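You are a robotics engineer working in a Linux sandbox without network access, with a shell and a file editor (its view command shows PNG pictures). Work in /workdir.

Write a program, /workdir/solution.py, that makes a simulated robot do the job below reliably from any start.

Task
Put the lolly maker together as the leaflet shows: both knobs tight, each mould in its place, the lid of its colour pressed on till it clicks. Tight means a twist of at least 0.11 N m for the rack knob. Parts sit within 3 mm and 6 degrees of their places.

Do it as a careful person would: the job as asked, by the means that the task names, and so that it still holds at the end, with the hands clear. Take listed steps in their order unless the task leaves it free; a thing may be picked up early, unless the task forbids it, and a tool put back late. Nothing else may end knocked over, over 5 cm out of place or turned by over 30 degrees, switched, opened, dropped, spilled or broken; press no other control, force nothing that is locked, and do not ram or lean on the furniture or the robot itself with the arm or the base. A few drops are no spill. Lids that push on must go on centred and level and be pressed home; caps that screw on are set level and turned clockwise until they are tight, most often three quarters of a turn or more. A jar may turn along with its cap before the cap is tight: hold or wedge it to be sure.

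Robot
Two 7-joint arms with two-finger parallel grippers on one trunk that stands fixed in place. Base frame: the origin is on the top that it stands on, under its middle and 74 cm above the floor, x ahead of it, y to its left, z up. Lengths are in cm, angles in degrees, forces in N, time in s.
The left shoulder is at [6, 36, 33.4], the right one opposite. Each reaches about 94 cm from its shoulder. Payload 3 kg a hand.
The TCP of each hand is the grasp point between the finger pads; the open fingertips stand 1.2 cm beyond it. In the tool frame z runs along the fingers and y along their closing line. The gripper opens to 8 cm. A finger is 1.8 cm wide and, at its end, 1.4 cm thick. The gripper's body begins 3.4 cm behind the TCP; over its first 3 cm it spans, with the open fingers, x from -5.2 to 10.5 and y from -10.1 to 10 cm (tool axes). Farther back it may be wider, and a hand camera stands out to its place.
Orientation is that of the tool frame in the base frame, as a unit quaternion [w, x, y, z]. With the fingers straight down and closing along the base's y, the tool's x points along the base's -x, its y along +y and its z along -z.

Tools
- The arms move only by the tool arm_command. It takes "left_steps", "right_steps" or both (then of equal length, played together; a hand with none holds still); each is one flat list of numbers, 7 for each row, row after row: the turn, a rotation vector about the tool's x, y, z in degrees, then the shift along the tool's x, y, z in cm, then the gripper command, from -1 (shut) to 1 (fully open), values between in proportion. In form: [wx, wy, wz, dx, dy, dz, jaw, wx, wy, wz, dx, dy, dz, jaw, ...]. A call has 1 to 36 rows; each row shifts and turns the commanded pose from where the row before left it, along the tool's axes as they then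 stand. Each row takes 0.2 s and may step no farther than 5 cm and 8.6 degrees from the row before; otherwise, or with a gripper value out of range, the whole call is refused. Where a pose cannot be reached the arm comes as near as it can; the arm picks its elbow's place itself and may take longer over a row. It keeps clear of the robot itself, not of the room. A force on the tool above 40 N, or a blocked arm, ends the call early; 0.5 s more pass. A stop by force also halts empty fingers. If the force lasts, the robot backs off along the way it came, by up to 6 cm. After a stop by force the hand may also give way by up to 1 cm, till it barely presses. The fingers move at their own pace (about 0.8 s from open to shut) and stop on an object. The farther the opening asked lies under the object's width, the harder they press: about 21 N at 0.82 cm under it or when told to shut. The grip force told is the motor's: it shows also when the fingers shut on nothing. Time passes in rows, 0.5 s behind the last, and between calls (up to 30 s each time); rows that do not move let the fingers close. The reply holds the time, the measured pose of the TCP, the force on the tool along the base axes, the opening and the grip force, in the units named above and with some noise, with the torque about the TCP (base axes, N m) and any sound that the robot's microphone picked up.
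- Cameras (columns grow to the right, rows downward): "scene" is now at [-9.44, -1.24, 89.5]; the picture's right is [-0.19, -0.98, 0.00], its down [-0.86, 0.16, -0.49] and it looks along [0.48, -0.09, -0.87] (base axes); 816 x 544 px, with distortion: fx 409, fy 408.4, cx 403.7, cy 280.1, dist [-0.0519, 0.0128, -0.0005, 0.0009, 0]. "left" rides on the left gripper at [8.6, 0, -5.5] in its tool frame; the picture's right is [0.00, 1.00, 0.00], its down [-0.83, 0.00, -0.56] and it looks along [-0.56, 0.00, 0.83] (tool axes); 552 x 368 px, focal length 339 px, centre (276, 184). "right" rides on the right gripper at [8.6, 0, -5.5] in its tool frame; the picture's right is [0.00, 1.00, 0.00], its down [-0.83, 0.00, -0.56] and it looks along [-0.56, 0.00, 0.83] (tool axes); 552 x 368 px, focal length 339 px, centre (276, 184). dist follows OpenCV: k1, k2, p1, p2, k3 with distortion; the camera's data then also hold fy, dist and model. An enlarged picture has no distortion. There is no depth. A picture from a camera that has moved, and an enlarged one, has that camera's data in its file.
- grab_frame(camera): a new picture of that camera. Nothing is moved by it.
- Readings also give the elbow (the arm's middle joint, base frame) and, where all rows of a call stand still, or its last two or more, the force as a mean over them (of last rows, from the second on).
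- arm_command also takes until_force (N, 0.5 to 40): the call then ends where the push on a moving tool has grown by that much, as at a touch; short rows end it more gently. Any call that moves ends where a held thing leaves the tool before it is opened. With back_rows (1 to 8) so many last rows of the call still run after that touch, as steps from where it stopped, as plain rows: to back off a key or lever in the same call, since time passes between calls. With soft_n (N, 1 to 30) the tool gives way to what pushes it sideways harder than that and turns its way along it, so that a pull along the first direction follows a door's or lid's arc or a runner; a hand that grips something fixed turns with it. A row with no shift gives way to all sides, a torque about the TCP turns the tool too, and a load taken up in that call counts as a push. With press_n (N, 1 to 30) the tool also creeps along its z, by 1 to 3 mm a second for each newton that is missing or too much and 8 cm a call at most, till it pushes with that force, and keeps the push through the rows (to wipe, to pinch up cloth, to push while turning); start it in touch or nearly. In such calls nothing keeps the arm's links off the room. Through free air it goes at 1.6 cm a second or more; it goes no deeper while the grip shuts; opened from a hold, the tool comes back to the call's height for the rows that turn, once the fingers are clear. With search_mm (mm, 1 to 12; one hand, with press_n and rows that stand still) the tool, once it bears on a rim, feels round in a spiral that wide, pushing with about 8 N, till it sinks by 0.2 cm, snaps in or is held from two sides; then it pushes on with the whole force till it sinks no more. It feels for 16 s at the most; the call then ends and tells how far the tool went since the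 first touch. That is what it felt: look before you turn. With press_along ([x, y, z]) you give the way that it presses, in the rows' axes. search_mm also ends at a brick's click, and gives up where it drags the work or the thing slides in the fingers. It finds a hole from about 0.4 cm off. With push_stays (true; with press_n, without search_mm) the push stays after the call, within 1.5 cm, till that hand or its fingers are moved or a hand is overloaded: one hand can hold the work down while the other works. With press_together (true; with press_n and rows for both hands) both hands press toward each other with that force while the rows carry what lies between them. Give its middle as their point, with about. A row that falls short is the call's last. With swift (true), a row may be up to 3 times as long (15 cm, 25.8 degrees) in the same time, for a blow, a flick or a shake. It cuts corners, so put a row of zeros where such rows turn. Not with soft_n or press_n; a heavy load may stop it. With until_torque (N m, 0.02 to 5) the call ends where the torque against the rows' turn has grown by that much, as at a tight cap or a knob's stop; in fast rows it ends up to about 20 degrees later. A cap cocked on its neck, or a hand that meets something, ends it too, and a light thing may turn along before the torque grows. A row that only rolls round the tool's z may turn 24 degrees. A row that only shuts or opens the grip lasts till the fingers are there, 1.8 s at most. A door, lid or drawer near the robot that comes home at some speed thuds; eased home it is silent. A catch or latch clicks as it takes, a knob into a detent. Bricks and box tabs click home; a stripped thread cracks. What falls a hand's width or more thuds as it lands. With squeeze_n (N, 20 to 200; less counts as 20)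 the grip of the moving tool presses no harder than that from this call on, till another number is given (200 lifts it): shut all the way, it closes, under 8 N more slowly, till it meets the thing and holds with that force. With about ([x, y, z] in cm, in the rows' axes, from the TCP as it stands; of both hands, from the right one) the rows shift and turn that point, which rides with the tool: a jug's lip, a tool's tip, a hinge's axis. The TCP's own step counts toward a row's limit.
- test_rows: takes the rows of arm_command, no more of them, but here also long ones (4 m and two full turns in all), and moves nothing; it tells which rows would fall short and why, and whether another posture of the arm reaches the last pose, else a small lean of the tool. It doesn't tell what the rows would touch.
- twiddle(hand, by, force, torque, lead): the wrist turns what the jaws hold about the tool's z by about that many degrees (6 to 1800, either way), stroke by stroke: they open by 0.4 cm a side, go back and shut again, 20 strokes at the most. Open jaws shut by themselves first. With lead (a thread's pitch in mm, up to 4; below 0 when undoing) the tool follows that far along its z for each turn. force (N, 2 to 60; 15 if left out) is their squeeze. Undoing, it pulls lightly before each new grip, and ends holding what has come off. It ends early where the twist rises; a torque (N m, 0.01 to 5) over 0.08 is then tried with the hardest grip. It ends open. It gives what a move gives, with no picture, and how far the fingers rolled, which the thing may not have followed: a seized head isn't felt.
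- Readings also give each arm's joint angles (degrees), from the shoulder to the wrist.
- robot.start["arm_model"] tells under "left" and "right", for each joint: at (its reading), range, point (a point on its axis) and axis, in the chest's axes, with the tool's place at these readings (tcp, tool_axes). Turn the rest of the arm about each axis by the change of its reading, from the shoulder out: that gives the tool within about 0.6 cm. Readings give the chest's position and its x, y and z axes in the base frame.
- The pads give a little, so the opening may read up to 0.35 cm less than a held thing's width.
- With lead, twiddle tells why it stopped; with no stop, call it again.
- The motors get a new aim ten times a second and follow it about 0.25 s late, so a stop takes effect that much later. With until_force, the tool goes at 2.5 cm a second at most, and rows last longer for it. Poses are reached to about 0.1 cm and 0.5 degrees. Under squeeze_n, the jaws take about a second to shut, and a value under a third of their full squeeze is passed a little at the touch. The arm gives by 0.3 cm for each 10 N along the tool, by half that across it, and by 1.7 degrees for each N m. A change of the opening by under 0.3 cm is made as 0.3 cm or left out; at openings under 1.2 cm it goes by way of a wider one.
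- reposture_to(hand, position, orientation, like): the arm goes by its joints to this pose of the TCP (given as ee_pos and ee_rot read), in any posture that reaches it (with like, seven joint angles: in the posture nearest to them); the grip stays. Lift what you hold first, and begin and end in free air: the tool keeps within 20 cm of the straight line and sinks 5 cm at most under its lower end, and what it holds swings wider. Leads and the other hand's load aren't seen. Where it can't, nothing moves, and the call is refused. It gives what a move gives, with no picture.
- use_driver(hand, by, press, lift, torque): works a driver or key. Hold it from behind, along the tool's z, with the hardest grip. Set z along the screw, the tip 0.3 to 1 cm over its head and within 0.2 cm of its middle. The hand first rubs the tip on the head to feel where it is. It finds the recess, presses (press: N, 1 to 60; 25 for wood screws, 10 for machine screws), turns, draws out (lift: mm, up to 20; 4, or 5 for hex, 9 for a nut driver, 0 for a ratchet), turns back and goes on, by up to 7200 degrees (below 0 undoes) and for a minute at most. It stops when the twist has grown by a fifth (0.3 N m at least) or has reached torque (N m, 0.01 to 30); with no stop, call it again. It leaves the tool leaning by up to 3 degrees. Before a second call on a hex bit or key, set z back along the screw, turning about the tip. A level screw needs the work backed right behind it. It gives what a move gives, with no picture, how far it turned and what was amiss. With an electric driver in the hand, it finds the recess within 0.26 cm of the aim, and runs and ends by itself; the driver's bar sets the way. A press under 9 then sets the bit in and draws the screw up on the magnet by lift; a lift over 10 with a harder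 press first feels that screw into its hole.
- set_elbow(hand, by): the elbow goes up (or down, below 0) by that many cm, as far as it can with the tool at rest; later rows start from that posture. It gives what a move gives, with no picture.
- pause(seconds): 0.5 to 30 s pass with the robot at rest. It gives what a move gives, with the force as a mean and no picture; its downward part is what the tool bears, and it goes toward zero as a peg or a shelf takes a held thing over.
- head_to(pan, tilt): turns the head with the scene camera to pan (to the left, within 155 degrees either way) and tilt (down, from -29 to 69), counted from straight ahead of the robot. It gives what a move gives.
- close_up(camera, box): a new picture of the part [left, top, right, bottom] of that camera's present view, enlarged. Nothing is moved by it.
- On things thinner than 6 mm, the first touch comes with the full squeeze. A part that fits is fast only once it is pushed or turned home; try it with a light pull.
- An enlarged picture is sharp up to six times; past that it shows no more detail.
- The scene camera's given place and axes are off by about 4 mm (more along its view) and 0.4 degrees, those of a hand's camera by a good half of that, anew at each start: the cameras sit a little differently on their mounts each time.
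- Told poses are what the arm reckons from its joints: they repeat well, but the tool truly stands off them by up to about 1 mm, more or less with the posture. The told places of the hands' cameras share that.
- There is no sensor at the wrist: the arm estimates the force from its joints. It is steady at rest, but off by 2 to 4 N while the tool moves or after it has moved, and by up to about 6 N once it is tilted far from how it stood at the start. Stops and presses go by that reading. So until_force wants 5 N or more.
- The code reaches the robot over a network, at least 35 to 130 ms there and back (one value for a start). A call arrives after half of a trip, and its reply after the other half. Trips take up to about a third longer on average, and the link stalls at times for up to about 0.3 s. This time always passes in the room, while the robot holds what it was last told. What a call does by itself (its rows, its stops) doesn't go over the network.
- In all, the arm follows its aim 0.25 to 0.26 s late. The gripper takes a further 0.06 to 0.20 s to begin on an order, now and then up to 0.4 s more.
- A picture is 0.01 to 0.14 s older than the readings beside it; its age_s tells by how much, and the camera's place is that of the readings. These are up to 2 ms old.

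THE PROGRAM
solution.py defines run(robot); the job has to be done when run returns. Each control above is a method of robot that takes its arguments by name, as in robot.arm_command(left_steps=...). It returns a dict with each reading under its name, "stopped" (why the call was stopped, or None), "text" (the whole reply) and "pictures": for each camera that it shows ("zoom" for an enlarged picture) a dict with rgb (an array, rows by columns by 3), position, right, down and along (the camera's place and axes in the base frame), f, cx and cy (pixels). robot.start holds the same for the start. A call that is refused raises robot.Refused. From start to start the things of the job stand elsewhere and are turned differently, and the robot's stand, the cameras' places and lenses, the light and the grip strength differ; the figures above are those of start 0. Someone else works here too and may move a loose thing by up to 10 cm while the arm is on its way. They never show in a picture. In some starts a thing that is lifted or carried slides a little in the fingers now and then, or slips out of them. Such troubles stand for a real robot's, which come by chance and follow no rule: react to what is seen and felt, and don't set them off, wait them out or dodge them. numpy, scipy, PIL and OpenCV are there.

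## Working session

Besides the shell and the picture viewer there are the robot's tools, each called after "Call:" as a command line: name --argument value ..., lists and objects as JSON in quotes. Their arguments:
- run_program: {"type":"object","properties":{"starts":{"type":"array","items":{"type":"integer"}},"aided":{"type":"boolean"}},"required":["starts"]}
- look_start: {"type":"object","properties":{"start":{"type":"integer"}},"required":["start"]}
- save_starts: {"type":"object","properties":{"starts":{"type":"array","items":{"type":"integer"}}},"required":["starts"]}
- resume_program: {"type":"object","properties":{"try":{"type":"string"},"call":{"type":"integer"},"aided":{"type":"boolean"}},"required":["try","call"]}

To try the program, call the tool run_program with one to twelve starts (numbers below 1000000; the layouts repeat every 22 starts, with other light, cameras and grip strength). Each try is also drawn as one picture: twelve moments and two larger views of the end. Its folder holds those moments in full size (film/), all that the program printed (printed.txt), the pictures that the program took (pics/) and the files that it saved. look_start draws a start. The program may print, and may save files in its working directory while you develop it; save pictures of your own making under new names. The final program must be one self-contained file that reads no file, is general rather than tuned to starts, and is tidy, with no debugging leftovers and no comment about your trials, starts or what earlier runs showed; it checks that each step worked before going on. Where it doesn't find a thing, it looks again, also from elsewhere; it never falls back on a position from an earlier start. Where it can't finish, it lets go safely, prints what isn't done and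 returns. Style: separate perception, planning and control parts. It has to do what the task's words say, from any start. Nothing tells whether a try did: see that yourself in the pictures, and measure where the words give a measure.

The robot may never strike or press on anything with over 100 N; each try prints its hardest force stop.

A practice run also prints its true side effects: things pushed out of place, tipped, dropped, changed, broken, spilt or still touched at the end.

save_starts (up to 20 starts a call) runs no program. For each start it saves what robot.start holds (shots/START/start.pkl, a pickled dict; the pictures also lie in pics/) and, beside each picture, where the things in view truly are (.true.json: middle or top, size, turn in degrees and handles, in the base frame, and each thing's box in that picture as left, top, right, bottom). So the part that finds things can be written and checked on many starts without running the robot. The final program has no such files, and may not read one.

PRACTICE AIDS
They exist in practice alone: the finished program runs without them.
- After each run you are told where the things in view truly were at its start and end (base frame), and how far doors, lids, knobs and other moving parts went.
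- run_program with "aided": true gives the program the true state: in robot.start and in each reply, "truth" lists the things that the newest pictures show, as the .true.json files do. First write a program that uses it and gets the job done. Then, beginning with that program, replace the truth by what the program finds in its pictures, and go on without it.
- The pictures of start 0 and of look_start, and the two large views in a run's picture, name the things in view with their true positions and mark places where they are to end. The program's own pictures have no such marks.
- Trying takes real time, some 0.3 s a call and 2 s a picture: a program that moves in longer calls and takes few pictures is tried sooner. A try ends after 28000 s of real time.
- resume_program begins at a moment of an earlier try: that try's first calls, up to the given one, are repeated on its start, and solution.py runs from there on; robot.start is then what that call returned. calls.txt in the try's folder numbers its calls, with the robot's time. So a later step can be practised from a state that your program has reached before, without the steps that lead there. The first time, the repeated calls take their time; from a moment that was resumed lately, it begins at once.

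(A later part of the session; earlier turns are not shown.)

```bash
cd /workdir && cat src/25_grips.py src/30_control.py
```

```text
# ======================================================================
# Planning: grips and ways to them
# ======================================================================

# What a grip is good for: putting the thing in its place, passing it to the other hand, or only moving it.
PLACE, PASS, MOVE = "place", "pass", "move"
DETOUR = {PLACE: 2.0, PASS: 6.0, MOVE: 14.0}


@dataclass(eq=False)
class Grip:
    """A way to hold a thing."""
    use: str
    tool: Pose      # in the thing's frame
    width: float
    gap: float      # the opening on the way there
    cost: float
    lean: float = 0.0
    skew: Pose = HOME    # how far the hand comes askew; the pads square the thing up as they close

    @property
    def holds(self):
        """The thing's pose in the closed hand."""
        return self.skew @ self.tool.inverse()


def grips_across(use, site, width, leans, spares, backs=(0.0,), cost=0.0):
    """Grips that close across a thing's axis, at the height site(lean), from all round."""
    return [Grip(use, Pose((0, 0, site(lean)), pointing_down(roll, lean)) @ Pose((0, 0, -back)), width, width + spare,
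                 cost + abs(lean) / 14 * (use == PLACE) + (spares[0] - spare) + 2.5 * back, lean)
            for lean in sorted({*leans, *(-lean for lean in leans)})
            for roll in range(0, 360, 15) for spare in spares for back in backs]


def tips_at(height):
    """The site at which the lowest corner of a leaning finger comes down to the height."""
    return lambda lean: height + FINGERTIP * np.cos(np.radians(lean)) + 0.9 * abs(np.sin(np.radians(lean)))


def grips_along(radius, z, width, gaps, nods=(0,), twists=(0,)):
    """Grips that close along a thing's axis, for a thing that lies in a narrow place."""
    grips = []
    for roll, side, gap, nod, twist in itertools.product(range(0, 360, 15), (-90, 90), gaps, nods, twists):
        square = Pose(direction(roll) * radius + z * Z, turn(Z, roll) @ turn(Y, -90) @ turn(Z, side))
        skew = Pose(R=turn(X, nod) @ turn(Z, twist))
        grips.append(Grip(MOVE, square @ skew, width, gap, 1 + (abs(nod) + abs(twist)) / 20 + gaps[0] - gap, skew=skew))
    return grips


SIDEWAYS = (85, 100, 115, 130, 145, 160, 180)
GRIPS = {
    "rack": [Grip(PLACE, Pose((x, y, 0.9), pointing_down(yaw, lean)), 2.68, 4.2, abs(lean) / 7 + (yaw * y < 0), lean)
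             for x in (-2.8, 2.8) for y in (-2.9, 2.9) for yaw in (-90, 90) for lean in (0, -10, 10, -20, 20)],
    "knob": [*grips_across(PLACE, tips_at(0.25), 2.62, (0, 8, 16, 26, 36, 48), (2.2, 1.2), (0.0, 0.3)),
             *grips_across(PASS, lambda lean: 0.9, 2.62, SIDEWAYS[:5], (2.2, 1.2), (0.3, 0.7, 1.0))],
    "mould": [*grips_across(PLACE, tips_at(4.5), 3.35, (0, 10, 20, 32), (2.0, 1.1)),
              *grips_across(PLACE, lambda lean: 5.6, 3.35, (45, 58), (2.0, 1.1), (0.0, 0.3), 4.0),
              *grips_across(PASS, lambda lean: 1.7, 2.8, SIDEWAYS, (2.2, 1.2), (0.1, 0.45)),
              *grips_across(MOVE, lambda lean: 4.0, 3.1, (45, 58, 72, 85), (2.2, 1.2), (0.0, 0.4)),
              *grips_along(1.45, MOULD_HEIGHT / 2, MOULD_HEIGHT, (8.0,))],
    "lid": [*grips_across(PLACE, tips_at(0.95), 1.45, (0, 10, 20, 32), (2.2, 1.2)),
            *grips_across(PASS, lambda lean: -3.2, 0.5, SIDEWAYS, (2.4, 1.4)),
            *grips_across(PASS, lambda lean: -4.2, 0.5, SIDEWAYS, (2.4, 1.4), (0.0, 0.5), 1.0),
            *grips_across(PASS, lambda lean: -2.3, 0.5, SIDEWAYS[:4], (2.4, 1.4), (0.0, 0.6), 1.0),
            *grips_across(PASS, lambda lean: -0.15, 4.2, SIDEWAYS[:3], (1.6, 1.0), cost=4.0),
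            *grips_across(MOVE, lambda lean: 2.4, 1.45, (45, 60, 75, 90, 105), (2.0, 1.0), (0.0, 0.5)),
            *grips_along(2.2, -0.1, 1.0, (3.0, 2.4), (0, -12, 12, -24, 24), (0, -20, 20))],
}
FINGER_POINTS = np.vstack([box.surface(0.7) for box in finger_boxes(1e-3)])
BODY_POINTS = np.vstack([box.surface(1.3) for box in HAND_BODY])
HAND_POINTS = np.vstack([FINGER_POINTS, BODY_POINTS[BODY_POINTS[:, 2] > -9]])
HAND_SIDES = np.outer(np.sign(HAND_POINTS[:, 1]) * (np.arange(len(HAND_POINTS)) < len(FINGER_POINTS)), Y)


def squeeze_cost(tools, gaps, way, solids, floors):
    """What it costs that the open hand passes near things on its way to each pose; infinite if it would touch."""
    points = np.array([tool(HAND_POINTS + gap / 2 * HAND_SIDES) for tool, gap in zip(tools, gaps)])
    room = np.where(points[..., 2].min(1) > 0.08, 1.0, 0.0)
    for back in (0, 0.7, 1.5, 2.5, 4, 6):
        alive = np.flatnonzero(room > 0.15)
        if len(alive):
            passing = points[alive] + back * way
            room[alive] = (np.minimum(room[alive], distance_to(solids, passing, 1.0).min(1))
                           * (distance_to(floors, passing, 0.5).min(1) > 0.08))
    return np.where(room > 0.15, 1.2 / np.maximum(room, 0.1) - 1.2, np.inf)


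def tool_for(held, target):
    """The tool pose that puts a held thing at the target, or a little over it if the fingers would meet the rack."""
    tool = target @ held.pose.inverse()
    lack = RACK_TOP + 0.2 - tool(FINGER_POINTS)[:, 2].min()
    return tool if held.kind == "rack" else tool.shifted(np.clip(lack, 0, 0.7) * Z)


@dataclass
class Reach:
    """How one hand gets to a pose: it travels to the posture q and goes straight on from there."""
    hand: str
    index: int
    tool: Pose
    gap: float
    way: np.ndarray
    q: np.ndarray
    cost: float
    grip: Grip = None


def cheapest(choices):
    return min((choice for choice in choices if choice), key=lambda choice: choice.cost, default=None)


class Planner:
    """Chooses grips, and poses for putting things down and for passing them from hand to hand."""

    def __init__(self, motion):
        self.motion, self.world, self.arms = motion, motion.world, motion.arms

    def reach(self, hand, tools, gaps, costs, things, way=Z, load=None, other_q=None, extra=None):
        """The cheapest way for a hand to any of the tool poses, or None.

        The hand comes against the direction way, with the load if there is one. The other arm is
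        parked, or stands at other_q; extra(index) gives any further cost of a pose.
        """
        floors = [thing for thing in things if thing.kind == "tray" or (thing.kind == "rack" and thing.fast)]
        solids, floors = solids_of(thing for thing in things if thing not in floors), solids_of(floors)
        if other_q is not None:
            other = other_hand(hand)
            solids += hand_boxes(self.arms.chains[other].pose(other_q), self.arms.gap(other))
        space = self.motion.space(hand, Motion.PARKED if other_q is None else other_q, load)
        costs = np.array(costs, float)
        for batch in np.array_split(np.arange(len(tools)), len(tools) // 200 + 1) if len(tools) else ():
            costs[batch] += squeeze_cost([tools[k] for k in batch], np.take(gaps, batch), way, solids, floors)
        order, best = [k for k in np.argsort(costs, kind="stable") if np.isfinite(costs[k])], None
        while order and not (best and best.cost < costs[order[0]] + 2.5):
            batch, order = order[:40], order[40:]
            index, q, effort = space.postures([tools[k] for k in batch], self.arms.joints(hand), travelling=False)
            if not len(q):
                continue
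            index, (hover, cramp) = np.take(batch, index), self._hover(space, q, way)
            for cost, k, q in sorted(zip(costs[index] + effort + cramp, index, hover), key=lambda entry: entry[0]):
                if cost >= (best.cost if best else np.inf):
                    break
                best = cheapest([best, Reach(hand, k, tools[k], gaps[k], way, q, cost + (extra(k) if extra else 0.0))])
        return best

    @staticmethod
    def _hover(space, q, way):
        """Backs each posture away until the arm has room to travel, or as far as it can; and what that costs."""
        hover, cost = q.copy(), np.full(len(q), np.inf)
        lack, follows = np.full(len(q), 5.0), np.ones(len(q), bool)
        for _ in range(7):
            q, solved = space.chain.shifted(q, np.minimum(lack, 5)[:, None] * way)
            (room, height), margin = space.rooms(q), space.chain.margin(q)
            follows &= solved
            lack = np.maximum(2.5 - np.minimum(room, height), 0)
            now = np.where(follows & (room > 1.2) & (margin > 2.5), lack + 8 / (margin + 1), np.inf)
            hover[now < cost], cost = q[now < cost], np.minimum(now, cost)
            if (lack * follows).max() < 0.3:
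                break
        return hover, cost

    def pick(self, thing, seat=None, shunned=()):
        """The way to the best grip on a loose thing that is to go to the seat, or just elsewhere; or None."""
        frame = thing.pose if thing.kind == "rack" else axis_pose(thing.pose.p, thing.pose.axis)
        grips = [grip for grip in GRIPS[thing.kind] if (frame.R @ grip.tool.axis)[2] < -0.62]
        tools = [frame @ grip.tool for grip in grips]
        costs = [grip.cost + DETOUR[grip.use] + (grip.use != PLACE) * angle_between(tool.axis, -Z) / 15
                 + 4 * abs(tool.R[2, 1]) + 3 * sum(norm(tool.R - old.R).max() < 0.4 for old in shunned)
                 for grip, tool in zip(grips, tools)]
        things = self.world.others(thing) + [thing] * (thing.kind != "rack")
        placings = {}

        def placing_cost(hand, grip):
            if grip.use != PLACE or not grip.lean or seat is None:
                return 0.0
            key = hand, grip if thing.kind == "rack" else grip.lean
            if key not in placings:
                placings[key] = self.place(hand, thing.at(grip.holds), seat, grip.width, without=thing)
            return min(placings[key].cost - DETOUR[PLACE] if placings[key] else np.inf, DETOUR[MOVE])

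        def along(way):
            skin = thing.pose(SKIN[thing.kind])
            room = distance_to(solids_of(self.world.others(thing)), skin + np.arange(9)[:, None, None] * way, 0.3).min(1)
            cost = 8 * (room.min() < room[0] - 0.3) + 2 * (way[2] < 1) * max(9 - self.world.table.room(thing.centre + 12 * way), 3)
            return cheapest(self.reach(hand, tools, [grip.gap for grip in grips], np.add(costs, cost), things, way,
                                       extra=lambda k, hand=hand: placing_cost(hand, grips[k])) for hand in HANDS)

        best = along(Z) or cheapest(along(direction(heading, 35)) for heading in range(0, 360, 60))
        return best and replace(best, grip=grips[best.index])

    def in_the_way(self, thing):
        """The loose things that bar the grip which would serve if the thing lay alone."""
        cleared = copy.copy(self.world)
        cleared.loose = [thing]
        reach = Planner(Motion(self.arms, cleared)).pick(thing)
        if not reach:
            return []
        swept = [box for back in (0, 3, 6) for box in hand_boxes(reach.tool.shifted(back * reach.way), reach.gap)]
        rooms = {other: distance_to(swept, other.pose(SKIN[other.kind])).min() for other in self.world.loose if other is not thing}
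        return [other for other, room in rooms.items() if room < np.clip(min(rooms.values()) + 0.1, 0.2, 5)]

    def place(self, hand, held, seat, width, without=None):
        """The way to bring a held thing to its seat on the stand, turned as suits the hand; or None."""
        rolls = (0, 180) if held.kind == "rack" else range(0, 360, 10)
        spares = (1.5,) if held.kind == "rack" else (1.4, 0.8)
        choices = [(tool_for(held, self.world.stand.pose @ seat @ flat_pose(0, 0, 0, roll)), width + spare,
                    spares[0] - spare) for roll in rolls for spare in spares]
        return self.reach(hand, *zip(*choices), self.world.others(without), load=held)

    def set_down(self, hand, held, width):
        """The way to put a held thing on a free part of the table, upright if the grip allows it; or None."""
        world = self.world
        spots = world.table.grid(4, 9)
        low, high = (distance_to(solids_of(world.others()), spots + z * Z, 20) for z in (0.4, 6))
        costs = np.maximum(13 - high, 0) / 2 + norm(spots - world.stand.pose.p) / 12
        free = [k for k in np.argsort(costs) if low[k] > norm(SKIN[held.kind]).max() + 1.5]
        rots = [(pointing_down(yaw) @ righting, 4 * (stands == (held.kind == "lid"))) for yaw in range(0, 360, 45)
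                for stands, righting in ((True, swing(held.pose.axis, -Z)), (False, np.eye(3)))]
        poses = [(Pose(-min((held.pose(SKIN[held.kind]) @ rot[2]).min(), (FINGER_POINTS @ rot[2]).min() - 0.2) * Z, rot), cost)
                 for rot, cost in rots if rot[2, 2] < -0.5]
        for first in range(0, len(free), 24):
            choices = [(pose.shifted(spots[k]), width + 1.5, costs[k] + cost) for k in free[first:first + 24:2] for pose, cost in poses]
            reach = self.reach(hand, *zip(*choices), world.others(), load=held)
            if reach:
                return reach
        return None

    def take_over(self, giver, giver_q):
        """The way for the other hand to take what the giver holds, or None."""
        held = self.world.held[giver]
        thing = held.at(self.arms.chains[giver].pose(giver_q) @ held.pose)
        grips = [grip for grip in GRIPS[thing.kind] if grip.use == PLACE and not grip.lean]
        best = self.reach(other_hand(giver), [thing.pose @ grip.tool for grip in grips], [grip.gap for grip in grips],
                          [grip.cost for grip in grips], self.world.others() + [thing], thing.pose.axis, other_q=giver_q)
        return best and replace(best, grip=grips[best.index])

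    def meeting(self, giver):
        """The posture in which the giver offers its thing to the other hand, or None."""
        world, chains, held = self.world, self.arms.chains, self.world.held[giver]
        across = unit(chains[other_hand(giver)].shoulder - chains[giver].shoulder)
        middle = (chains["left"].shoulder + chains["right"].shoulder) / 2 * (1, 1, 0)
        tools, costs = [], []
        for ahead, aside, height, yaw, pitch in itertools.product((38, 46), (-5, 5), (7, 11, 16), range(0, 360, 30),
                                                                  (0, -20, 20, -40, 40, -60, 60, -80, 80)):
            rot = pointing_down(yaw, pitch)
            axis, place = rot @ held.pose.axis, middle + vec(ahead, aside, world.ceiling + height)
            if axis[2] > -0.1 and axis @ across > 0.6 * norm(axis[:2]):
                tools.append(Pose(place - rot @ held.centre, rot))
                costs.append(height / 5 + (abs(pitch) / 60) ** 2 + (angle_between(axis, Z) / 60) ** 2 - axis @ across
                             + max(12 - world.table.room(place), 0) / 4)
        if not tools:
            return None
        order, offers = np.argsort(costs)[:160], []
        for cost, q in self.motion.choices(giver, [tools[k] for k in order], np.take(costs, order))[:30]:
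            found = len(offers) < 5 and self.take_over(giver, q)
            if found:
                offers.append((cost + found.cost, q))
        return min(offers, key=lambda offer: offer[0])[1] if offers else None

    def at_stand(self, hand, at, yaws, gap, other_q=None):
        """The way for an empty hand, fingers down, to a point of the stand."""
        tools = [self.world.stand.pose @ Pose(at, pointing_down(yaw)) for yaw in yaws]
        return self.reach(hand, tools, [gap] * len(tools), [0.0] * len(tools), self.world.others(), other_q=other_q)


# ======================================================================
# Control
# ======================================================================

def other_hand(hand):
    return HANDS[1 - HANDS.index(hand)]


class Arms:
    """Moves the two arms and keeps their latest readings."""

    def __init__(self, robot):
        self.robot, self.reply = robot, robot.start
        chest = vec(*robot.start["chest position"])
        self.chains = {hand: Chain(robot.start["arm_model"][hand], chest) for hand in HANDS}
        self.clicks = 0
        self.jaw = {hand: min(self.gap(hand) / 4 - 1, 1.0) for hand in HANDS}

    def pose(self, hand):
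        w, x, y, z = self.reply[f"{hand}_ee_rot"]
        return Pose(self.reply[f"{hand}_ee_pos"], Rotation.from_quat((x, y, z, w)).as_matrix())

    def joints(self, hand):
        return vec(*self.reply[f"{hand}_joint angles"])

    def gap(self, hand):
        return self.reply[f"{hand}_finger_gap"]

    def force(self, hand):
        return vec(*self.reply[f"{hand}_contact_force"])

    def call(self, name, **arguments):
        """Runs one control and returns why it stopped early, if it did."""
        try:
            reply = getattr(self.robot, name)(**arguments)
        except self.robot.Refused as refusal:
            raise Trouble(f"{name} was refused: {refusal}") from None
        self.reply = reply
        self.clicks += any(sound in str(reply.get("heard")) for sound in ("snap", "click"))
        _T[0] = reply["t"]; _extra = {k: v for k, v in reply.items() if k not in self.robot.start and not any(w in k for w in ("joints allow", "truth", "mean", "stopped", "stops so far"))}  #DEV
        if reply["stopped"] or _extra: log("   ", name, "STOP" if reply["stopped"] else "", (reply["stopped"] or "").split(";")[0], _extra or "")  #DEV
        return reply["stopped"]

    def rows_to(self, hand, goal, step, start=None, turn_step=6.0):
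        """Rows along the straight line from the start, or the present pose, to the goal."""
        start = start or self.pose(hand)
        whole_turn, whole_shift = rotvec(start.R.T @ goal.R), goal.p - start.p
        count = int(max(1, np.ceil(norm(whole_shift) / step), np.ceil(norm(whole_turn) / turn_step)))
        return [[*(whole_turn / count), *(whole_shift / count @ start.R @ turn(whole_turn, k / count)), self.jaw[hand]]
                for k in range(count)]

    def still_rows(self, hand, count):
        return [[0, 0, 0, 0, 0, 0, self.jaw[hand]]] * count

    def rest(self, hand):
        return self.play(hand, self.still_rows(hand, 1))

    def play(self, hand, rows, **options):
        for first in range(0, len(rows), 36):
            steps = [float(value) for row in rows[first:first + 36] for value in row]
            stopped = self.call("arm_command", **{f"{hand}_steps": steps}, **options)
            if stopped:
                return stopped
        return None

    def move(self, hand, goal, step=2.0, **options):
        return self.play(hand, self.rows_to(hand, goal, step), **options)

    def trace(self, hand, poses, step=2.0):
        legs = itertools.pairwise([self.pose(hand), *poses])
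        return self.play(hand, [row for start, goal in legs for row in self.rows_to(hand, goal, step, start)])

    def settle(self, hand, goal, within=0.04, degrees=0.2):
        """Trims the pose with small moves until it is the goal."""
        for _ in range(4):
            pose = self.pose(hand)
            if norm(goal.p - pose.p) < within and norm(rotvec(pose.R.T @ goal.R)) < degrees:
                break
            self.play(hand, self.rows_to(hand, goal, 1.0) + self.still_rows(hand, 1))

    def set_gap(self, hand, gap):
        self.jaw[hand] = float(np.clip(gap / 4 - 1, -1, 1))
        self.rest(hand)

    def take_posture(self, hand, q):
        """Goes by the joints, in pieces short enough to keep to the straight way between two postures."""
        chain, start = self.chains[hand], self.joints(hand)
        pieces = int(np.max(np.abs(q - start) / (35, 30, 45, 35, 60, 45, 120))) + 1
        for before, via in itertools.pairwise(np.linspace(start, q, pieces + 1)):
            pose = chain.pose(via)
            x, y, z, w = Rotation.from_matrix(pose.R).as_quat().tolist()
            try:
                stopped = self.call("reposture_to", hand=hand, position=pose.p.tolist(), orientation=[w, x, y, z],
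                                    like=via.tolist())
            except Trouble:
                log("    reposture refused", self.joints(hand), via, str(__import__("sys").exc_info()[1])[-110:])  #DEV
                stopped = self.trace(hand, [chain.pose(step) for step in np.linspace(before, via, 4)[1:]])
            if np.abs(self.joints(hand) - via).max() > 15: log("    posture differs", via, self.joints(hand))  #DEV
            if stopped:
                return stopped
        return None
```

```bash
cd /workdir && cat src/32_motion.py src/35_eyes.py src/40_scout.py
```

```text
class Motion:
    """Takes the arms round the things on the table."""

    PARKED = vec(-30, -15, 0, 105, 0, 88, -20)

    def __init__(self, arms, world):
        self.arms, self.world = arms, world
        self.barred = {hand: [] for hand in HANDS}    # the postures that an arm has failed to get to

    def space(self, hand, other_q=None, load=None):
        """The room for one arm, with the other one where it is or at other_q."""
        other, chains, world = other_hand(hand), self.arms.chains, self.world
        other_q = self.arms.joints(other) if other_q is None else other_q
        things = world.others()
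        if other in world.held:
            things.append(world.held[other].at(chains[other].pose(other_q) @ world.held[other].pose))
        return Space(chains[hand], solids_of(things), world.ceiling, chains[other], other_q,
                     load or world.held.get(hand), self.barred[hand])

    def check_grip(self, hand):
        if hand in self.world.held and self.arms.gap(hand) < EMPTY:
            raise Trouble(f"the {self.world.held.pop(hand)} slipped out of the {hand} hand")

    def go(self, hand, q):
        """Moves one arm to a posture."""
        arms, failure = self.arms, "does not arrive"
        goal = arms.chains[hand].pose(q)
        for _ in range(3):
            path = self.space(hand).path(arms.joints(hand), q)
            if path is None:
                failure = "finds no way"
                break
            stopped = next(filter(None, (arms.take_posture(hand, via) for via in path)), None)
            self.check_grip(hand)
            if stopped and "force" in stopped:
                failure = "met something on its way"
                break
            pose = arms.pose(hand)
            if norm(pose.p - goal.p) < 0.7 and norm(rotvec(pose.R.T @ goal.R)) < 3:
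                return
        self.barred[hand].append(q)
        raise Trouble(f"the {hand} arm {failure}")

    def park(self, hand):
        if np.abs(self.arms.joints(hand) - self.PARKED).max() > 8:
            self.go(hand, self.PARKED)

    def choices(self, hand, poses, costs):
        """The cost and posture of each way to any of the tool poses, the cheapest first, with the other arm parked."""
        index, q, effort = self.space(hand, self.PARKED).postures(poses, self.arms.joints(hand))
        return sorted(zip(np.take(costs, index) + effort, q), key=lambda choice: choice[0])


class Eyes:
    """Takes the pictures."""

    def __init__(self, arms):
        self.arms = arms
        self.cameras = {name: Camera(name, 0.6 if name == "scene" else 0.25) for name in ("scene", *HANDS)}

    def look(self, name, at=None, width=None):
        """A view from a camera; with at and width, enlarged to show that many cm round that point."""
        robot = self.arms.robot
        if at is None:
            picture = robot.grab_frame(camera=name)["pictures"][name]
        else:
            picture = robot.close_up(camera=name, box=self._box(name, at, width))["pictures"]["zoom"]
        view = View(picture, self.cameras[name])
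        mask = self._robot_outline(name)
        view.mask_robot(*mask)
        _keep(view, picture, name, ([(b.pose.p, b.pose.R, b.half) for b in mask[0]], *mask[1:]))  #DEV
        return view

    def _box(self, name, at, width):
        lens = self.arms.robot.start["pictures"][name]
        eye = self.arms.pose(name) @ CAMERA_IN_TOOL if name in HANDS else told_pose(lens)
        size, point = vec(*lens["rgb"].shape[1::-1]), eye.local(at)
        scale = lens["f"] / max(point[2], 1.0)
        half = size / 2 * np.clip(scale * width / size[0], 1 / 6, 1)
        middle = np.clip(vec(lens["cx"], lens["cy"]) + scale * point[:2], half, size - half)
        return [*map(float, middle - half), *map(float, middle + half)]

    def _robot_outline(self, name):
        """The boxes and balls that cover what a camera may see of the robot."""
        arms, boxes = self.arms, []
        centres, radii = [MAST[1].pose((0, 0, z)) for z in range(0, 80, 4)], [4.5] * 20
        for hand, chain in arms.chains.items():
            shown = chain.link < (4 if hand == name else 7)
            boxes += hand_boxes(arms.pose(hand), arms.gap(hand), body=hand != name)
            centres += list(chain.balls(arms.joints(hand))[0, shown])
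            radii += list(chain.radii[shown] + 1.2 * (hand != name))
        return boxes, centres, radii


# ======================================================================
# The job: looking round
# ======================================================================

# How a held thing may lie off its grip: cm along, degrees about (across it, the closing line, its axis).
PLAY = {"rack": (0.3, 0.04, 0.5, 0.7, 6, 0.7), "knob": (0.1, 0.02, 0.3, 0.3, 6, 0.3),
        "mould": (0.3, 0.04, 0.5, 0.7, 5, 0.7), "lid": (0.3, 0.04, 0.5, 0.7, 5, 40)}


class Scout:
    """Moves the cameras about and keeps the world up to date."""

    def __init__(self, eyes, motion):
        self.eyes, self.motion, self.arms, self.world = eyes, motion, motion.arms, motion.world
        self.plan = None

    def look_from(self, hand, poses, costs, at=None, width=None):
        """A view from the easiest of the tool poses, as a list that is empty if none can be reached."""
        self.motion.park(other_hand(hand))
        for _, q in self.motion.choices(hand, poses, costs)[:8:3]:
            try:
                self.motion.go(hand, q)
            except Trouble as trouble:
                print(f"Looking from elsewhere: {trouble}.")
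                continue
            self.arms.rest(hand)
            return [self.eyes.look(hand, at, width)]
        return []

    def handiest(self, point, distance):
        def cost(hand):
            choices = self.motion.choices(hand, *viewpoints(point, distance, [], solids_of(self.world.standing)))
            return (choices[0][0] if choices else 99) + 200 * (hand in self.world.held)
        return min(HANDS, key=cost)

    def look_round(self, point, distance, count, earlier=(), hand=None):
        """Views of a point from different sides."""
        hand, views = hand or self.handiest(point, distance), []
        for _ in range(count):
            views += self.look_from(hand, *viewpoints(point, distance, [*earlier, *views], solids_of(self.world.standing)))
        return views

    def look_over(self, spots, distance, count, earlier=()):
        spots = [spot + 2.5 * Z for spot in spots]
        order = sorted(((self.handiest(spot, distance), spot) for spot in spots), key=lambda entry: (entry[0], entry[1][1]))
        return [view for hand, spot in order
                for view in self.look_round(spot, distance, count, views_of(spot, earlier), hand)]

    def overview(self):
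        for hand in HANDS:
            self.motion.park(hand)
        return self.eyes.look("scene")

    def get_bearings(self):
        """Finds the table, the leaflet and the stand, calibrates the cameras and reads the leaflet."""
        world = self.world
        _TAG[0] = "wide"  #DEV
        views = [self.overview()]
        world.table = Table(views[0])
        guess = find_large("leaflet", views, world.table)
        if guess:
            views += self.look_round((guess.thing.pose @ LEAFLET_FACE)((0, LEAFLET_SIZE[1] / 2, 0)), 50, 2)
        for spacing in (None, 30):
            if spacing:
                views += self.look_over(world.table.grid(spacing, 8), 52, 1)
            leaflet = find_large("leaflet", views, world.table)
            stand = leaflet and find_large("stand", views, world.table, [leaflet.thing])
            if stand and stand.good and leaflet.support > 0.35:
                break
        if not stand:
            raise Trouble("the leaflet or the stand is not to be found")
        log("leaflet", leaflet.thing.pose.p, leaflet.thing.pose.yaw, leaflet.support, "stand", stand.thing.pose.p, stand.thing.pose.yaw, stand.support)  #DEV
        world.leaflet, world.stand, world.ceiling = leaflet.thing, stand.thing, CLUTTER_TOP
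        _TAG[0] = "cal"  #DEV
        views = self.calibrate("left") + self.calibrate("right")
        self.calibrate_scene()
        _TAG[0] = "leaflet"  #DEV
        self.find_front(views)
        self.read_leaflet()

    def calibrate(self, hand):
        """Learns how a hand's camera sits on its mount, from views of the stand on several sides."""
        world, camera = self.world, self.eyes.cameras[hand]
        for _ in range(3):
            middle, yaw = world.stand.pose.p, world.stand.pose.yaw
            views = []
            for heading, elevation, distance, aside in ((45, 56, 28, 9), (45, 56, 28, -9), (110, 50, 28, 0),
                                                        (200, 80, 36, 0), (290, 54, 27, 0)):
                poses = [viewing(middle + aside * direction(yaw + 135), yaw + heading + more, elevation, distance + farther)
                         for more in (0, -20, 20) for farther in (0, 4, 8)]
                views += self.look_from(hand, poses, np.arange(len(poses)) * 0.7, middle, 36)
            found = fit(world.stand, views, (3, 3, 0.05, 0.05, 0.05, 40), (1.2, 0.8, 0.5, 0.3, 0.2, 0.12, 0.1), learn=camera)
            log("calibrated", hand, len(views), found.thing.pose.p, found.thing.pose.yaw, found.support, camera.mount.p, rotvec(camera.mount.R))  #DEV
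            if found.support > 0.8 and len(views) > 3:
                self.put_stand(found.thing.pose)
                camera.slack = 0.07
                return views
            camera.mount = Pose()
            self.find_stand([self.overview()])
        return views

    def calibrate_scene(self):
        self.overview()
        view, stand = self.eyes.look("scene", self.world.stand.centre, 40), self.world.stand
        found = fit(stand, [view], (0.03,) * 6, (2.6, 1.8, 1.2, 0.8, 0.5, 0.3, 0.2), learn=view.camera)
        log("scene", view.camera.mount.p, rotvec(view.camera.mount.R), found.support)  #DEV
        if found.good:
            view.camera.slack = 0.25
        else:
            view.camera.mount = Pose()

    def put_stand(self, pose):
        """Notes where the stand is; its front is taken to face much as before."""
        before = self.world.stand.pose.yaw
        self.world.stand = self.world.stand.at(flat_pose(*pose.p[:2], 0, before + (pose.yaw - before + 90) % 180 - 90))

    def fit_stand(self, views):
        world = self.world
        held = [world.in_hand(hand, self.arms.pose(hand)) for hand in world.held]
        found = fit(world.stand, views, (0.6, 0.6, 0.02, 0.01, 0.01, 3), around=world.loose + held, attached=world.mounted)
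        log("  stand", found.thing.pose.p - world.stand.pose.p, found.thing.pose.yaw - world.stand.pose.yaw, "sup", found.support, found.seen)  #DEV
        return found

    def check_stand(self, view):
        """Corrects the stand's place from a hand's view; if that is blocked, the scene camera tells if it has moved."""
        stand, found = self.world.stand, self.fit_stand([view])
        if found.seen > 0.1:
            moved = found.support < 0.4
            if not moved:
                self.put_stand(found.thing.pose)
        else:
            found = self.fit_stand([self.eyes.look("scene", stand.centre, 40)])
            moved = found.seen > 0.2 and (found.support < 0.3 or norm(found.thing.centre - stand.centre) > 0.6)
        if moved:
            raise Trouble("the stand is not where it was")

    def find_stand(self, views):
        """Finds the stand, wherever it has got to."""
        world, has_rack = self.world, any(thing.kind == "rack" for thing in self.world.mounted)
        found = self.fit_stand(views_of(world.stand.centre, views))
        if found.support < 0.5:
            found = find_large("rack" if has_rack else "stand", views, world.table, [world.leaflet], (POST_TOP * has_rack,))
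        if found:
            self.put_stand(found.thing.pose)

    def find_front(self, views):
        """Turns the stand's frame so that its front, the side with the blue stripe, faces along -y."""
        world = self.world
        side = stripe_side(world.stand, views)
        for hand, heading in itertools.product(HANDS, (90, 270)):
            if side:
                break
            middle, yaw = world.stand.pose.p, world.stand.pose.yaw
            views += self.look_from(hand, [viewing(middle, yaw + heading, 38, d) for d in (28, 34, 40)], (0, 1, 2), middle, 28)
            side = stripe_side(world.stand, views)
        if not side:
            side = -np.sign(world.leaflet.pose.R[:, 1] @ world.stand.pose.R[:, 1])
            print("The stand's stripe does not show; its front is taken to face the way the leaflet does.")
        if side > 0:
            world.stand = world.stand.at(world.stand.pose @ flat_pose(0, 0, 0, 180))

    def read_leaflet(self):
        world = self.world
        left, right, bottom, top = PLAN_PANEL
        for hand, distance in itertools.product(HANDS[::-1], (36, 46)):
            panel = (world.leaflet.pose @ LEAFLET_FACE)(((left + right) / 2, (bottom + top) / 2, 0))
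            ways = [(aside, elevation) for aside in (0, -25, 25) for elevation in (45, 55, 65)]
            poses = [viewing(panel, world.leaflet.pose.yaw + 90 + aside, elevation, distance) for aside, elevation in ways]
            for view in self.look_from(hand, poses, np.arange(len(ways)) * 0.2):
                found = fit(world.leaflet, [view], (1, 1, 0.02, 0.01, 0.01, 2), (1.2, 0.8, 0.5, 0.3))
                self.plan = read_plan(self.eyes.look(hand, panel, 24), found.thing)
                log("plan", self.plan, found.support, found.thing.pose.p, found.thing.pose.yaw)  #DEV
                if self.plan:
                    return
        raise Trouble("the leaflet cannot be read")

    def missing(self):
        """How many of the job's things are not accounted for."""
        wanted = {("rack", None): 1, ("knob", None): len(STUDS)}
        wanted.update({(kind, colour): self.plan.count(colour) for kind in ("mould", "lid") for colour in COLOURS})
        return sum(max(number - self.world.count(*key), 0) for key, number in wanted.items())

    def survey(self, doubtful=(), thorough=False):
        """Looks at the doubtful places and wherever something new shows; if thorough, all over the table too."""
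        world = self.world
        _TAG[0] = "survey"  #DEV
        views = [view for point in doubtful for view in self.look_round(point, 24, 2)]
        wide = self.overview()
        places = coloured_places(wide, world.table, world.others())
        extent = np.vstack([places, world.stand.centre, *(thing.centre for thing in world.loose)])
        scene = self.eyes.look("scene", (extent.min(0) + extent.max(0)) / 2, 1.1 * norm(np.ptp(extent, axis=0)) + 20)
        views = [scene] + views + self.look_over(spots_covering(places, 12), 32, 2, views)
        self.take_stock(views)
        for sweep in (False, True, False)[:3 if thorough else 1]:
            if self.missing():
                if sweep:
                    spots = spots_covering(unseen_places(views, world.table, world.standing), 13)
                else:
                    spots = spots_covering(np.vstack([coloured_places(view, world.table, world.others()) for view in views]), 9)[:4]
                log("missing", self.missing(), "sweep", sweep, np.array(spots))  #DEV
                views += self.look_over(spots, 38 if sweep else 26, 1 if sweep else 2, views)
                self.take_stock(views)

    def take_stock(self, views):
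        """Renews the world from views of the table."""
        world = self.world
        self.find_stand(views)
        self.find_fixtures(views)
        world.mounted = [thing for thing in world.mounted if not is_gone(world.on_stand(thing), views)]
        racks = [thing for thing in world.loose if thing.kind == "rack"]
        remembered, world.loose = [thing for thing in world.loose if thing not in racks], []
        if not world.count("rack"):
            found = find_large("rack", views, world.table, [world.leaflet], (0.0, 1.8, POST_TOP))
            world.loose = [refine(found.thing, views_of(found.thing.centre, views), (), (1, 1, 1, 5, 5, 5)).thing] if found else racks
        world.loose += find_parts(views, world.table, world.others(), remembered)
        for t in world.fixtures + world.loose: log("  stock", t, t.centre, "tilt", t.pose.tilt, "head", heading_of(t.pose.axis) if t.pose.tilt > 10 else t.pose.yaw)  #DEV
        log("mounted", len(world.mounted), "loose", len(world.loose))  #DEV

    def find_fixtures(self, views):
        """Finds the lids' holders on their tray, and the other tray; those that the views show badly stay as they were."""
        world, fixtures = self.world, []
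        for k, kind in enumerate(("holders", "tray")):
            found = find_large(kind, views, world.table, [world.leaflet, *fixtures])
            before = world.fixtures[2 * k:2 * k + 1]
            if found and not (before and (not found.good or norm(found.thing.centre - before[0].centre) < 1.5)):
                before = [found.thing]
            fixtures += [piece for thing in before for piece in (thing, *(other.at(thing.pose) for other in ATTACHED.get(kind, ())))]
        world.fixtures = fixtures

    def confirm(self, thing, hand, strict):
        """Looks at a loose thing from the hand that is about to take it, and returns it as it is now known."""
        world = self.world
        _TAG[0] = "confirm"  #DEV
        view = self.eyes.look(hand, thing.centre, 34 if thing.kind == "rack" else 18)
        around = world.others(thing)
        alone = fit(thing, [view], (0.5, 0.5, 0.5, 5, 5, 5), around=around)
        shift = norm(np.cross(alone.thing.centre - thing.centre, unit(thing.centre - view.pose.p)))
        log("  confirm", thing, thing.centre, "shift", shift, "sup", alone.support, alone.seen, "share", explained(thing, [view], [evidence(view, thing.colour)])[1])  #DEV
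        if is_gone(alone.thing, [view]) or (strict and alone.seen > 0.25 and (shift > 0.6 or alone.support < 0.45)):
            raise Trouble(f"the {thing} is not where it was")
        found = refine(thing, [view, *thing.views[:3]], around, (0.5, 0.5, 0.5, 8, 8, 8))
        log("     joint", found.thing.centre, "tilt", found.thing.pose.tilt, "sup", found.support)  #DEV
        if found.support < 0.3:
            return thing
        world.loose[world.loose.index(thing)] = found.thing
        return found.thing

    def check_held(self, hand, views):
        """Corrects how the thing lies in the hand: between the pads it can slide and swing, but not go sideways."""
        world, tool = self.world, self.arms.pose(hand)
        thing, around = world.in_hand(hand, tool), world.others()
        hinge = tool.R[:, 1]
        across = unit(np.cross(hinge, thing.pose.axis + 0.01 * tool.axis))
        axes = np.column_stack([across, hinge, np.cross(across, hinge)])
        fits = []
        for slide, swung, roll in ((0, 0, 0), (0, 0, 90), (0.6, 0, 45), (0, 18, 0), (0, -18, 0), (0.4, 40, 0), (0.4, -40, 0)):
            start = tool.shifted(-slide * Z) @ Pose(R=turn(Y, swung)) @ world.held[hand].pose
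            start = start @ flat_pose(0, 0, 0, roll * (thing.kind == "lid"))
            fits.append((fit(thing.at(start), views, PLAY[thing.kind], (0.6, 0.4, 0.25, 0.15, 0.1), around, axes=axes), swung))
            if fits[-1][0].support > 0.75 or fits[0][0].seen < 0.08:
                break
        found, _ = max(fits, key=lambda entry: entry[0].support - 0.15 * bool(entry[1]))
        log("  held", tool.local(found.thing.centre) - tool.local(thing.centre), rotvec(tool.R.T @ found.thing.pose.R @ thing.pose.R.T @ tool.R), "sup", found.support, found.seen, len(fits), "gap", self.arms.gap(hand))  #DEV
        if found.support > 0.4:
            world.held[hand] = thing.at(tool.inverse() @ found.thing.pose)

    def check_seated(self, thing, hand):
        """Looks at a thing of the stand from a hand above it, and returns how high over its place it is."""
        world = self.world
        _TAG[0] = "seated"  #DEV
        view = self.eyes.look(hand)
        self.check_stand(view)
        expected = world.on_stand(thing)
        around = world.loose + [world.stand] + [world.on_stand(other) for other in world.mounted if other is not thing]
        freedom = (0.3, 0.3, 1, 3, 3, 3) if thing.kind == "rack" else (0.06, 0.06, 1, 1, 1, 1)
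        found = fit(expected, [view], freedom, around=around)
        log("  seated", thing, found.thing.centre - expected.centre, "tilt", found.thing.pose.tilt, "sup", found.support, found.seen)  #DEV
        if is_gone(found.thing, [view]) or (found.seen > 0.2 and found.support < 0.3) or found.thing.pose.tilt > 3:
            raise Trouble(f"the {thing} does not sit in its place")
        return found.thing.centre[2] - expected.centre[2]

    def is_lifted(self, mould, hand):
        """Whether a mould has come up with the lid that the hand has lifted."""
        _TAG[0] = "lifted"  #DEV
        return fills_gap(self.world.on_stand(mould), self.world.in_hand(hand, self.arms.pose(hand)), self.eyes.look(hand))
```

```bash
cd /workdir && cat src/45_handler.py
```

```text
# ======================================================================
# The job: handling the things
# ======================================================================

# For each kind: how far over its seat it first meets anything, and how far over its seat it may end.
ENTRY = {"rack": STUD_TOP - POST_TOP, "knob": STUD_TOP - RACK_TOP, "mould": RACK_TOP - PLATE_TOP, "lid": 0.7}
SLACK = {"rack": 0.35, "knob": 1.1, "mould": 0.25, "lid": 0.45}
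NUDGES = [(0, 0, 0), *circle(0.17, 0, 6)[[0, 3, 1, 4, 2, 5]]]
TIGHT = 0.22    # N m
TRIAL_LIFT = 3.4    # lifted by this much, a lid's stick is still in its mould and the mould still in the rack


class Handler:
    """Picks things up, passes them on, puts them in their places, screws and presses."""

    def __init__(self, scout, planner):
        self.scout, self.planner = scout, planner
        self.eyes, self.motion, self.arms, self.world = scout.eyes, scout.motion, scout.arms, scout.world
        self.exits = {}    # for each hand that is down among the things, the shift that takes it out again
        self.grips = {}

    def hover(self, reach):
        """Travels to where the straight way to a pose begins, and comes to rest there."""
        self.motion.go(reach.hand, reach.q)
        if reach.hand in self.world.held:
            self.arms.rest(reach.hand)
        else:
            self.arms.set_gap(reach.hand, reach.gap)

    def advance(self, hand, goal, way, force=7.0):
        """Goes straight in to the goal, or until it is stopped twice at one place; returns how far it stopped short."""
        arms, step, short = self.arms, 0.5, np.inf
        self.exits.setdefault(hand, (way, arms.pose(hand).p @ way))
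        while True:
            stopped = arms.move(hand, goal, step, until_force=force)
            self.motion.check_grip(hand)
            if not stopped:
                arms.settle(hand, goal, 0.08, 0.5)
            step, before, short = 0.25, short, norm(goal.p - arms.pose(hand).p)
            log("  advance", hand, "short", goal.p - arms.pose(hand).p, "force", arms.force(hand))  #DEV
            if not stopped or short < 0.35 or short > before - 0.3:
                return short

    def enter(self, hand, goal, way):
        """Brings an empty hand to the goal."""
        self.exits[hand] = way, self.arms.pose(hand).p @ way
        self.arms.move(hand, goal.shifted(way * min(5.0, (self.arms.pose(hand).p - goal.p) @ way)), 1.5)
        if self.advance(hand, goal, way) > 0.4:
            raise Trouble(f"the {hand} hand is stopped on its way in")

    def withdraw(self, hand):
        if hand in self.exits:
            way, level = self.exits.pop(hand)
            pose = self.arms.pose(hand)
            rise = max(level - pose.p @ way, 0.1)
            rows = self.arms.rows_to(hand, pose.shifted(min(rise, 2.0) * way), 0.5)
            rows += self.arms.rows_to(hand, pose.shifted(rise * way), 1.3, pose.shifted(min(rise, 2.0) * way))
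            self.arms.play(hand, rows)
            self.motion.check_grip(hand)

    def let_go(self, hand, gap):
        self.world.held.pop(hand, None)
        self.arms.set_gap(hand, gap)
        self.withdraw(hand)

    def close_on(self, hand, width, name):
        self.arms.set_gap(hand, 0)
        log("  closed", hand, "gap", self.arms.gap(hand), "for", width, "force", self.arms.force(hand))  #DEV
        if not max(width - 0.55, EMPTY) < self.arms.gap(hand) < width + 0.7:
            self.let_go(hand, width + 1.5)
            raise Trouble(f"the {hand} hand has missed the {name}")

    def take(self, thing, reach):
        """Closes on a thing where the reach has it, and notes it as held."""
        hand, grip = reach.hand, reach.grip
        self.enter(hand, reach.tool, reach.way)
        self.close_on(hand, grip.width, thing)
        self.grips[hand] = grip
        self.world.held[hand] = replace(thing, pose=grip.holds, views=())

    def pick(self, thing, reach, seat, shunned):
        """Lifts a loose thing and returns the hand that holds it."""
        for tries_left in (2, 1, 0):
            log("pick", thing, thing.centre, "tilt", thing.pose.tilt, reach.hand, reach.grip.use, reach.grip.lean, reach.grip.width, reach.gap, "cost", reach.cost, reach.q)  #DEV
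            self.motion.park(other_hand(reach.hand))
            self.hover(reach)
            site, before = thing.pose.local(reach.tool.p), thing
            thing = self.scout.confirm(before, reach.hand, len(shunned) < 2)
            site = thing.pose(site if thing.kind == "rack" else site * Z) - before.pose(site if thing.kind == "rack" else site * Z)
            turned = norm(rotvec(before.pose.R.T @ thing.pose.R)) if thing.kind == "rack" else angle_between(thing.pose.axis, before.pose.axis)
            if not tries_left or (norm(site) < 0.35 and turned < (1.5 if thing.kind == "rack" else 4)):
                break
            reach = self.planner.pick(thing, seat, shunned)
            if not reach:
                raise Trouble(f"there is no grip on the {thing}")
        self.take(thing, replace(reach, tool=reach.tool.shifted(site)))
        self.world.loose.remove(thing)
        self.withdraw(reach.hand)
        _TAG[0] = "held"  #DEV
        self.scout.check_held(reach.hand, [self.eyes.look(reach.hand)])
        return reach.hand

    def pass_over(self, giver):
        """Passes a thing to the other hand; False if there is no way to."""
        world, arms, taker = self.world, self.arms, other_hand(giver)
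        q = self.planner.meeting(giver)
        if q is None:
            return False
        self.motion.park(taker)
        self.motion.go(giver, q)
        arms.rest(giver)
        _TAG[0] = "pass"  #DEV
        self.scout.check_held(giver, [self.eyes.look(giver)])
        for tries_left in (1, 0):
            reach = self.planner.take_over(giver, arms.joints(giver))
            if not reach:
                return False
            log("pass", arms.pose(giver).p, arms.joints(giver), reach.tool.p, reach.q, reach.cost)  #DEV
            self.hover(reach)
            self.motion.check_grip(giver)
            before = world.in_hand(giver, arms.pose(giver))
            self.scout.check_held(giver, [self.eyes.look(giver), self.eyes.look(taker, before.centre, 18)])
            thing = world.in_hand(giver, arms.pose(giver))
            if not tries_left or angle_between(thing.pose.axis, before.pose.axis) < 6:
                break
        rot = swing(reach.tool.axis, -thing.pose.axis) @ reach.tool.R
        self.take(thing, replace(reach, tool=Pose(thing.pose(reach.grip.tool.p), rot), way=thing.pose.axis))
        tool = arms.pose(giver)
        self.exits[giver] = -tool.axis, 7 - tool.p @ tool.axis
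        self.let_go(giver, arms.gap(giver) + 2.4)
        self.withdraw(taker)
        return True

    def set_down(self, hand):
        """Puts a held thing on a free part of the table and returns the place."""
        arms = self.arms
        reach = self.planner.set_down(hand, self.world.held[hand], self.grips[hand].width)
        if not reach:
            raise Trouble(f"there is no room to put the {self.world.held[hand]} down")
        log("set down", hand, reach.tool.p)  #DEV
        self.motion.park(other_hand(hand))
        self.hover(reach)
        self.advance(hand, reach.tool, Z, force=5.0)
        place = self.world.in_hand(hand, arms.pose(hand)).centre
        self.let_go(hand, reach.gap)
        return place

    def aim(self, hand, seat):
        """Looks, and returns the tool pose that puts the held thing in its seat, turned as it is now."""
        world = self.world
        _TAG[0] = "aim"  #DEV
        view = self.eyes.look(hand)
        self.motion.check_grip(hand)
        self.scout.check_held(hand, [view])
        self.scout.check_stand(view)
        thing, target = world.in_hand(hand, self.arms.pose(hand)), world.stand.pose @ seat
        if thing.kind == "rack":
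            target = target @ flat_pose(0, 0, 0, 180 * (thing.pose.R[:, 0] @ target.R[:, 0] < 0))
        else:
            target = Pose(target.p, swing(thing.pose.axis, Z) @ thing.pose.R)
        return tool_for(world.held[hand], target)

    def sight_stand(self, thing, reach, seat):
        """Looks at the stand from where the hand will bring a thing that is going to block its view."""
        placing = self.planner.place(reach.hand, thing.at(reach.grip.holds), seat, reach.grip.width, thing)
        if placing:
            self.motion.park(other_hand(reach.hand))
            self.hover(placing)
            _TAG[0] = "sight"  #DEV
            self.scout.check_stand(self.eyes.look(reach.hand))

    def place(self, hand, seat):
        """Puts the held thing in its seat and lets go; False if it cannot go there with this grip."""
        world, arms = self.world, self.arms
        for _ in range(3):
            reach = self.planner.place(hand, world.held[hand], seat, self.grips[hand].width)
            if not reach:
                return False
            log("place", hand, reach.tool.p, "tilt", 180 - reach.tool.tilt, reach.gap, "cost", reach.cost, reach.q)  #DEV
            self.motion.park(other_hand(hand))
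            self.hover(reach)
            goal = self.aim(hand, seat)
            if norm(goal.p - reach.tool.p) < 0.8 and norm(rotvec(goal.R.T @ reach.tool.R)) < 6:
                break
        self.put_in(hand, seat, goal, reach.gap)
        return True

    def put_in(self, hand, seat, goal, gap):
        """Lowers the held thing into its seat, presses it on if it is a lid, lets go and checks it."""
        thing, clicks = replace(self.world.held[hand], pose=seat), self.arms.clicks
        self.lower(hand, seat, goal)
        if thing.kind == "lid" and not thing.fast:
            thing.fast = self.press(hand, clicks)
        thing.fast |= thing.kind in ("rack", "mould")
        self.let_go(hand, gap)
        if self.scout.check_seated(thing, hand) > SLACK[thing.kind] + 0.45:
            raise Trouble(f"the {thing} sits too high")
        self.world.mounted.append(thing)

    def lower(self, hand, seat, goal):
        """Lowers the held thing into its seat, with a fresh look just over it and small shifts if it sticks.

        A thing that may have caught is never lifted out again, for the stand would come with it.
        """
        arms, kind = self.arms, self.world.held[hand].kind
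        over = (ENTRY[kind] + 0.7) * Z
        self.exits.setdefault(hand, (Z, arms.pose(hand).p[2]))
        arms.move(hand, Pose((*goal.p[:2], arms.pose(hand).p[2]), goal.R), 1.0)
        if self.advance(hand, goal.shifted(over), Z) > 0.5:
            raise Trouble(f"the {kind} meets something over its place")
        goal, start = self.aim(hand, seat), over
        for nudge in NUDGES:
            arms.settle(hand, goal.shifted(start + nudge))
            height = self.sink(hand, goal.shifted(nudge), SLACK[kind])
            if height < SLACK[kind]:
                return
            start = (height + 0.35) * Z
        if kind != "knob" and height > ENTRY[kind] - 0.3:
            raise Trouble(f"the {kind} does not go into its place")

    def sink(self, hand, goal, slack):
        """Goes down to the goal, or until the held thing bears on something twice at one height; returns that height."""
        arms, heights = self.arms, [np.inf]
        while len(heights) < 5:
            pose = arms.pose(hand)
            near = Pose((*goal.p[:2], min(goal.p[2] + slack + 0.3, pose.p[2] - 0.05)), goal.R)
            rows = arms.rows_to(hand, near, 0.35) + arms.rows_to(hand, goal.shifted(-0.1 * Z), 0.12, near)
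            arms.play(hand, rows, until_force=5.5)
            self.motion.check_grip(hand)
            heights.append(arms.pose(hand).p[2] - goal.p[2])
            log("  sunk", arms.pose(hand).p - goal.p, "force", arms.force(hand))  #DEV
            if heights[-1] < slack or heights[-1] > heights[-2] - 0.15:
                break
        return heights[-1]

    def press(self, hand, clicks):
        """Presses down, ever harder until there has been a click; False if there is none."""
        arms = self.arms
        for force in (12, 20, 30):
            arms.play(hand, arms.still_rows(hand, 6), press_n=force, press_along=(-arms.pose(hand).R[2]).tolist())
            log("  press", force, arms.pose(hand).p, arms.force(hand))  #DEV
            if arms.clicks > clicks:
                return True
        return False

    def reseat(self, lid):
        """Lifts a lid that has not clicked a little way: either its mould comes along, or it is pressed on afresh."""
        world, arms = self.world, self.arms
        at, seat = lid.pose((0, 0, 2.2)), lid.pose
        reach = cheapest(self.planner.at_stand(hand, at, range(0, 360, 15), 3.4) for hand in HANDS)
        if not reach:
            raise Trouble(f"there is no way to the {lid}")
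        hand = reach.hand
        self.motion.park(other_hand(hand))
        self.grasp_stand(reach, at, 1.45, lid)
        world.mounted.remove(lid)
        world.held[hand] = lid.at(arms.pose(hand).inverse() @ world.stand.pose @ seat)
        self.grips[hand] = Grip(PLACE, world.held[hand].pose.inverse(), 1.45, reach.gap, 0.0)
        arms.move(hand, arms.pose(hand).shifted(TRIAL_LIFT * Z), 0.5)
        goal = self.aim(hand, seat)
        world.held[hand].fast = self.scout.is_lifted(world.seated("mould", seat.shifted(-MOULD_HEIGHT * Z)), hand)
        self.put_in(hand, seat, goal, reach.gap)
        if not world.seated("lid", seat).fast:
            raise Trouble(f"the {lid} does not click")

    def grasp_stand(self, reach, at, width, name):
        """Closes a hand on a part of the stand."""
        self.hover(reach)
        _TAG[0] = "grasp"  #DEV
        self.scout.check_stand(self.eyes.look(reach.hand))
        self.enter(reach.hand, Pose(self.world.stand.pose(at), reach.tool.R), Z)
        self.close_on(reach.hand, width, name)

    def screw(self, knob):
        """Screws a knob down until it is tight, while the other hand holds the stand by the far end."""
        world, arms = self.world, self.arms
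        at = knob.pose((0, 0, FINGERTIP + 0.85))    # the turning fingers have to stay well over the rack
        far = vec(-knob.pose.p[0], 0, POST_TOP + 0.1)
        hand = "left" if world.stand.pose(at)[1] > world.stand.pose(far)[1] else "right"
        holder = other_hand(hand)
        hold = self.planner.at_stand(holder, far, [180.0 * (far[0] > 0)], 4.2)
        if not hold:
            raise Trouble("the stand cannot be held")
        self.motion.park(hand)
        self.grasp_stand(hold, far, 2.6, "stand")
        reach = self.planner.at_stand(hand, at, range(0, 360, 30), 4.4, arms.joints(holder))
        if not reach:
            raise Trouble("there is no way to the knob")
        log("screw", hand, reach.q, hold.q)  #DEV
        self.grasp_stand(reach, at, 2.62, "knob")
        middle = arms.pose(hand).p
        for _ in range(7):
            stopped = arms.call("twiddle", hand=hand, by=600, lead=1.0, torque=TIGHT)
            log("  twiddled", arms.pose(hand).p - middle, arms.gap(hand), arms.force(holder), arms.joints(hand)[6])  #DEV
            if stopped:
                break
            pose = arms.pose(hand)
            arms.set_gap(hand, reach.gap)
            arms.move(hand, Pose((*middle[:2], max(pose.p[2], middle[2] - 0.2)), swing(pose.axis, -Z) @ pose.R))
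        self.let_go(hand, reach.gap)
        knob.fast = self.scout.check_seated(knob, hand) < 0.33 and "twist" in (stopped or "")
        self.let_go(holder, hold.gap)
        if not knob.fast:
            raise Trouble("the knob is not down and tight")
```

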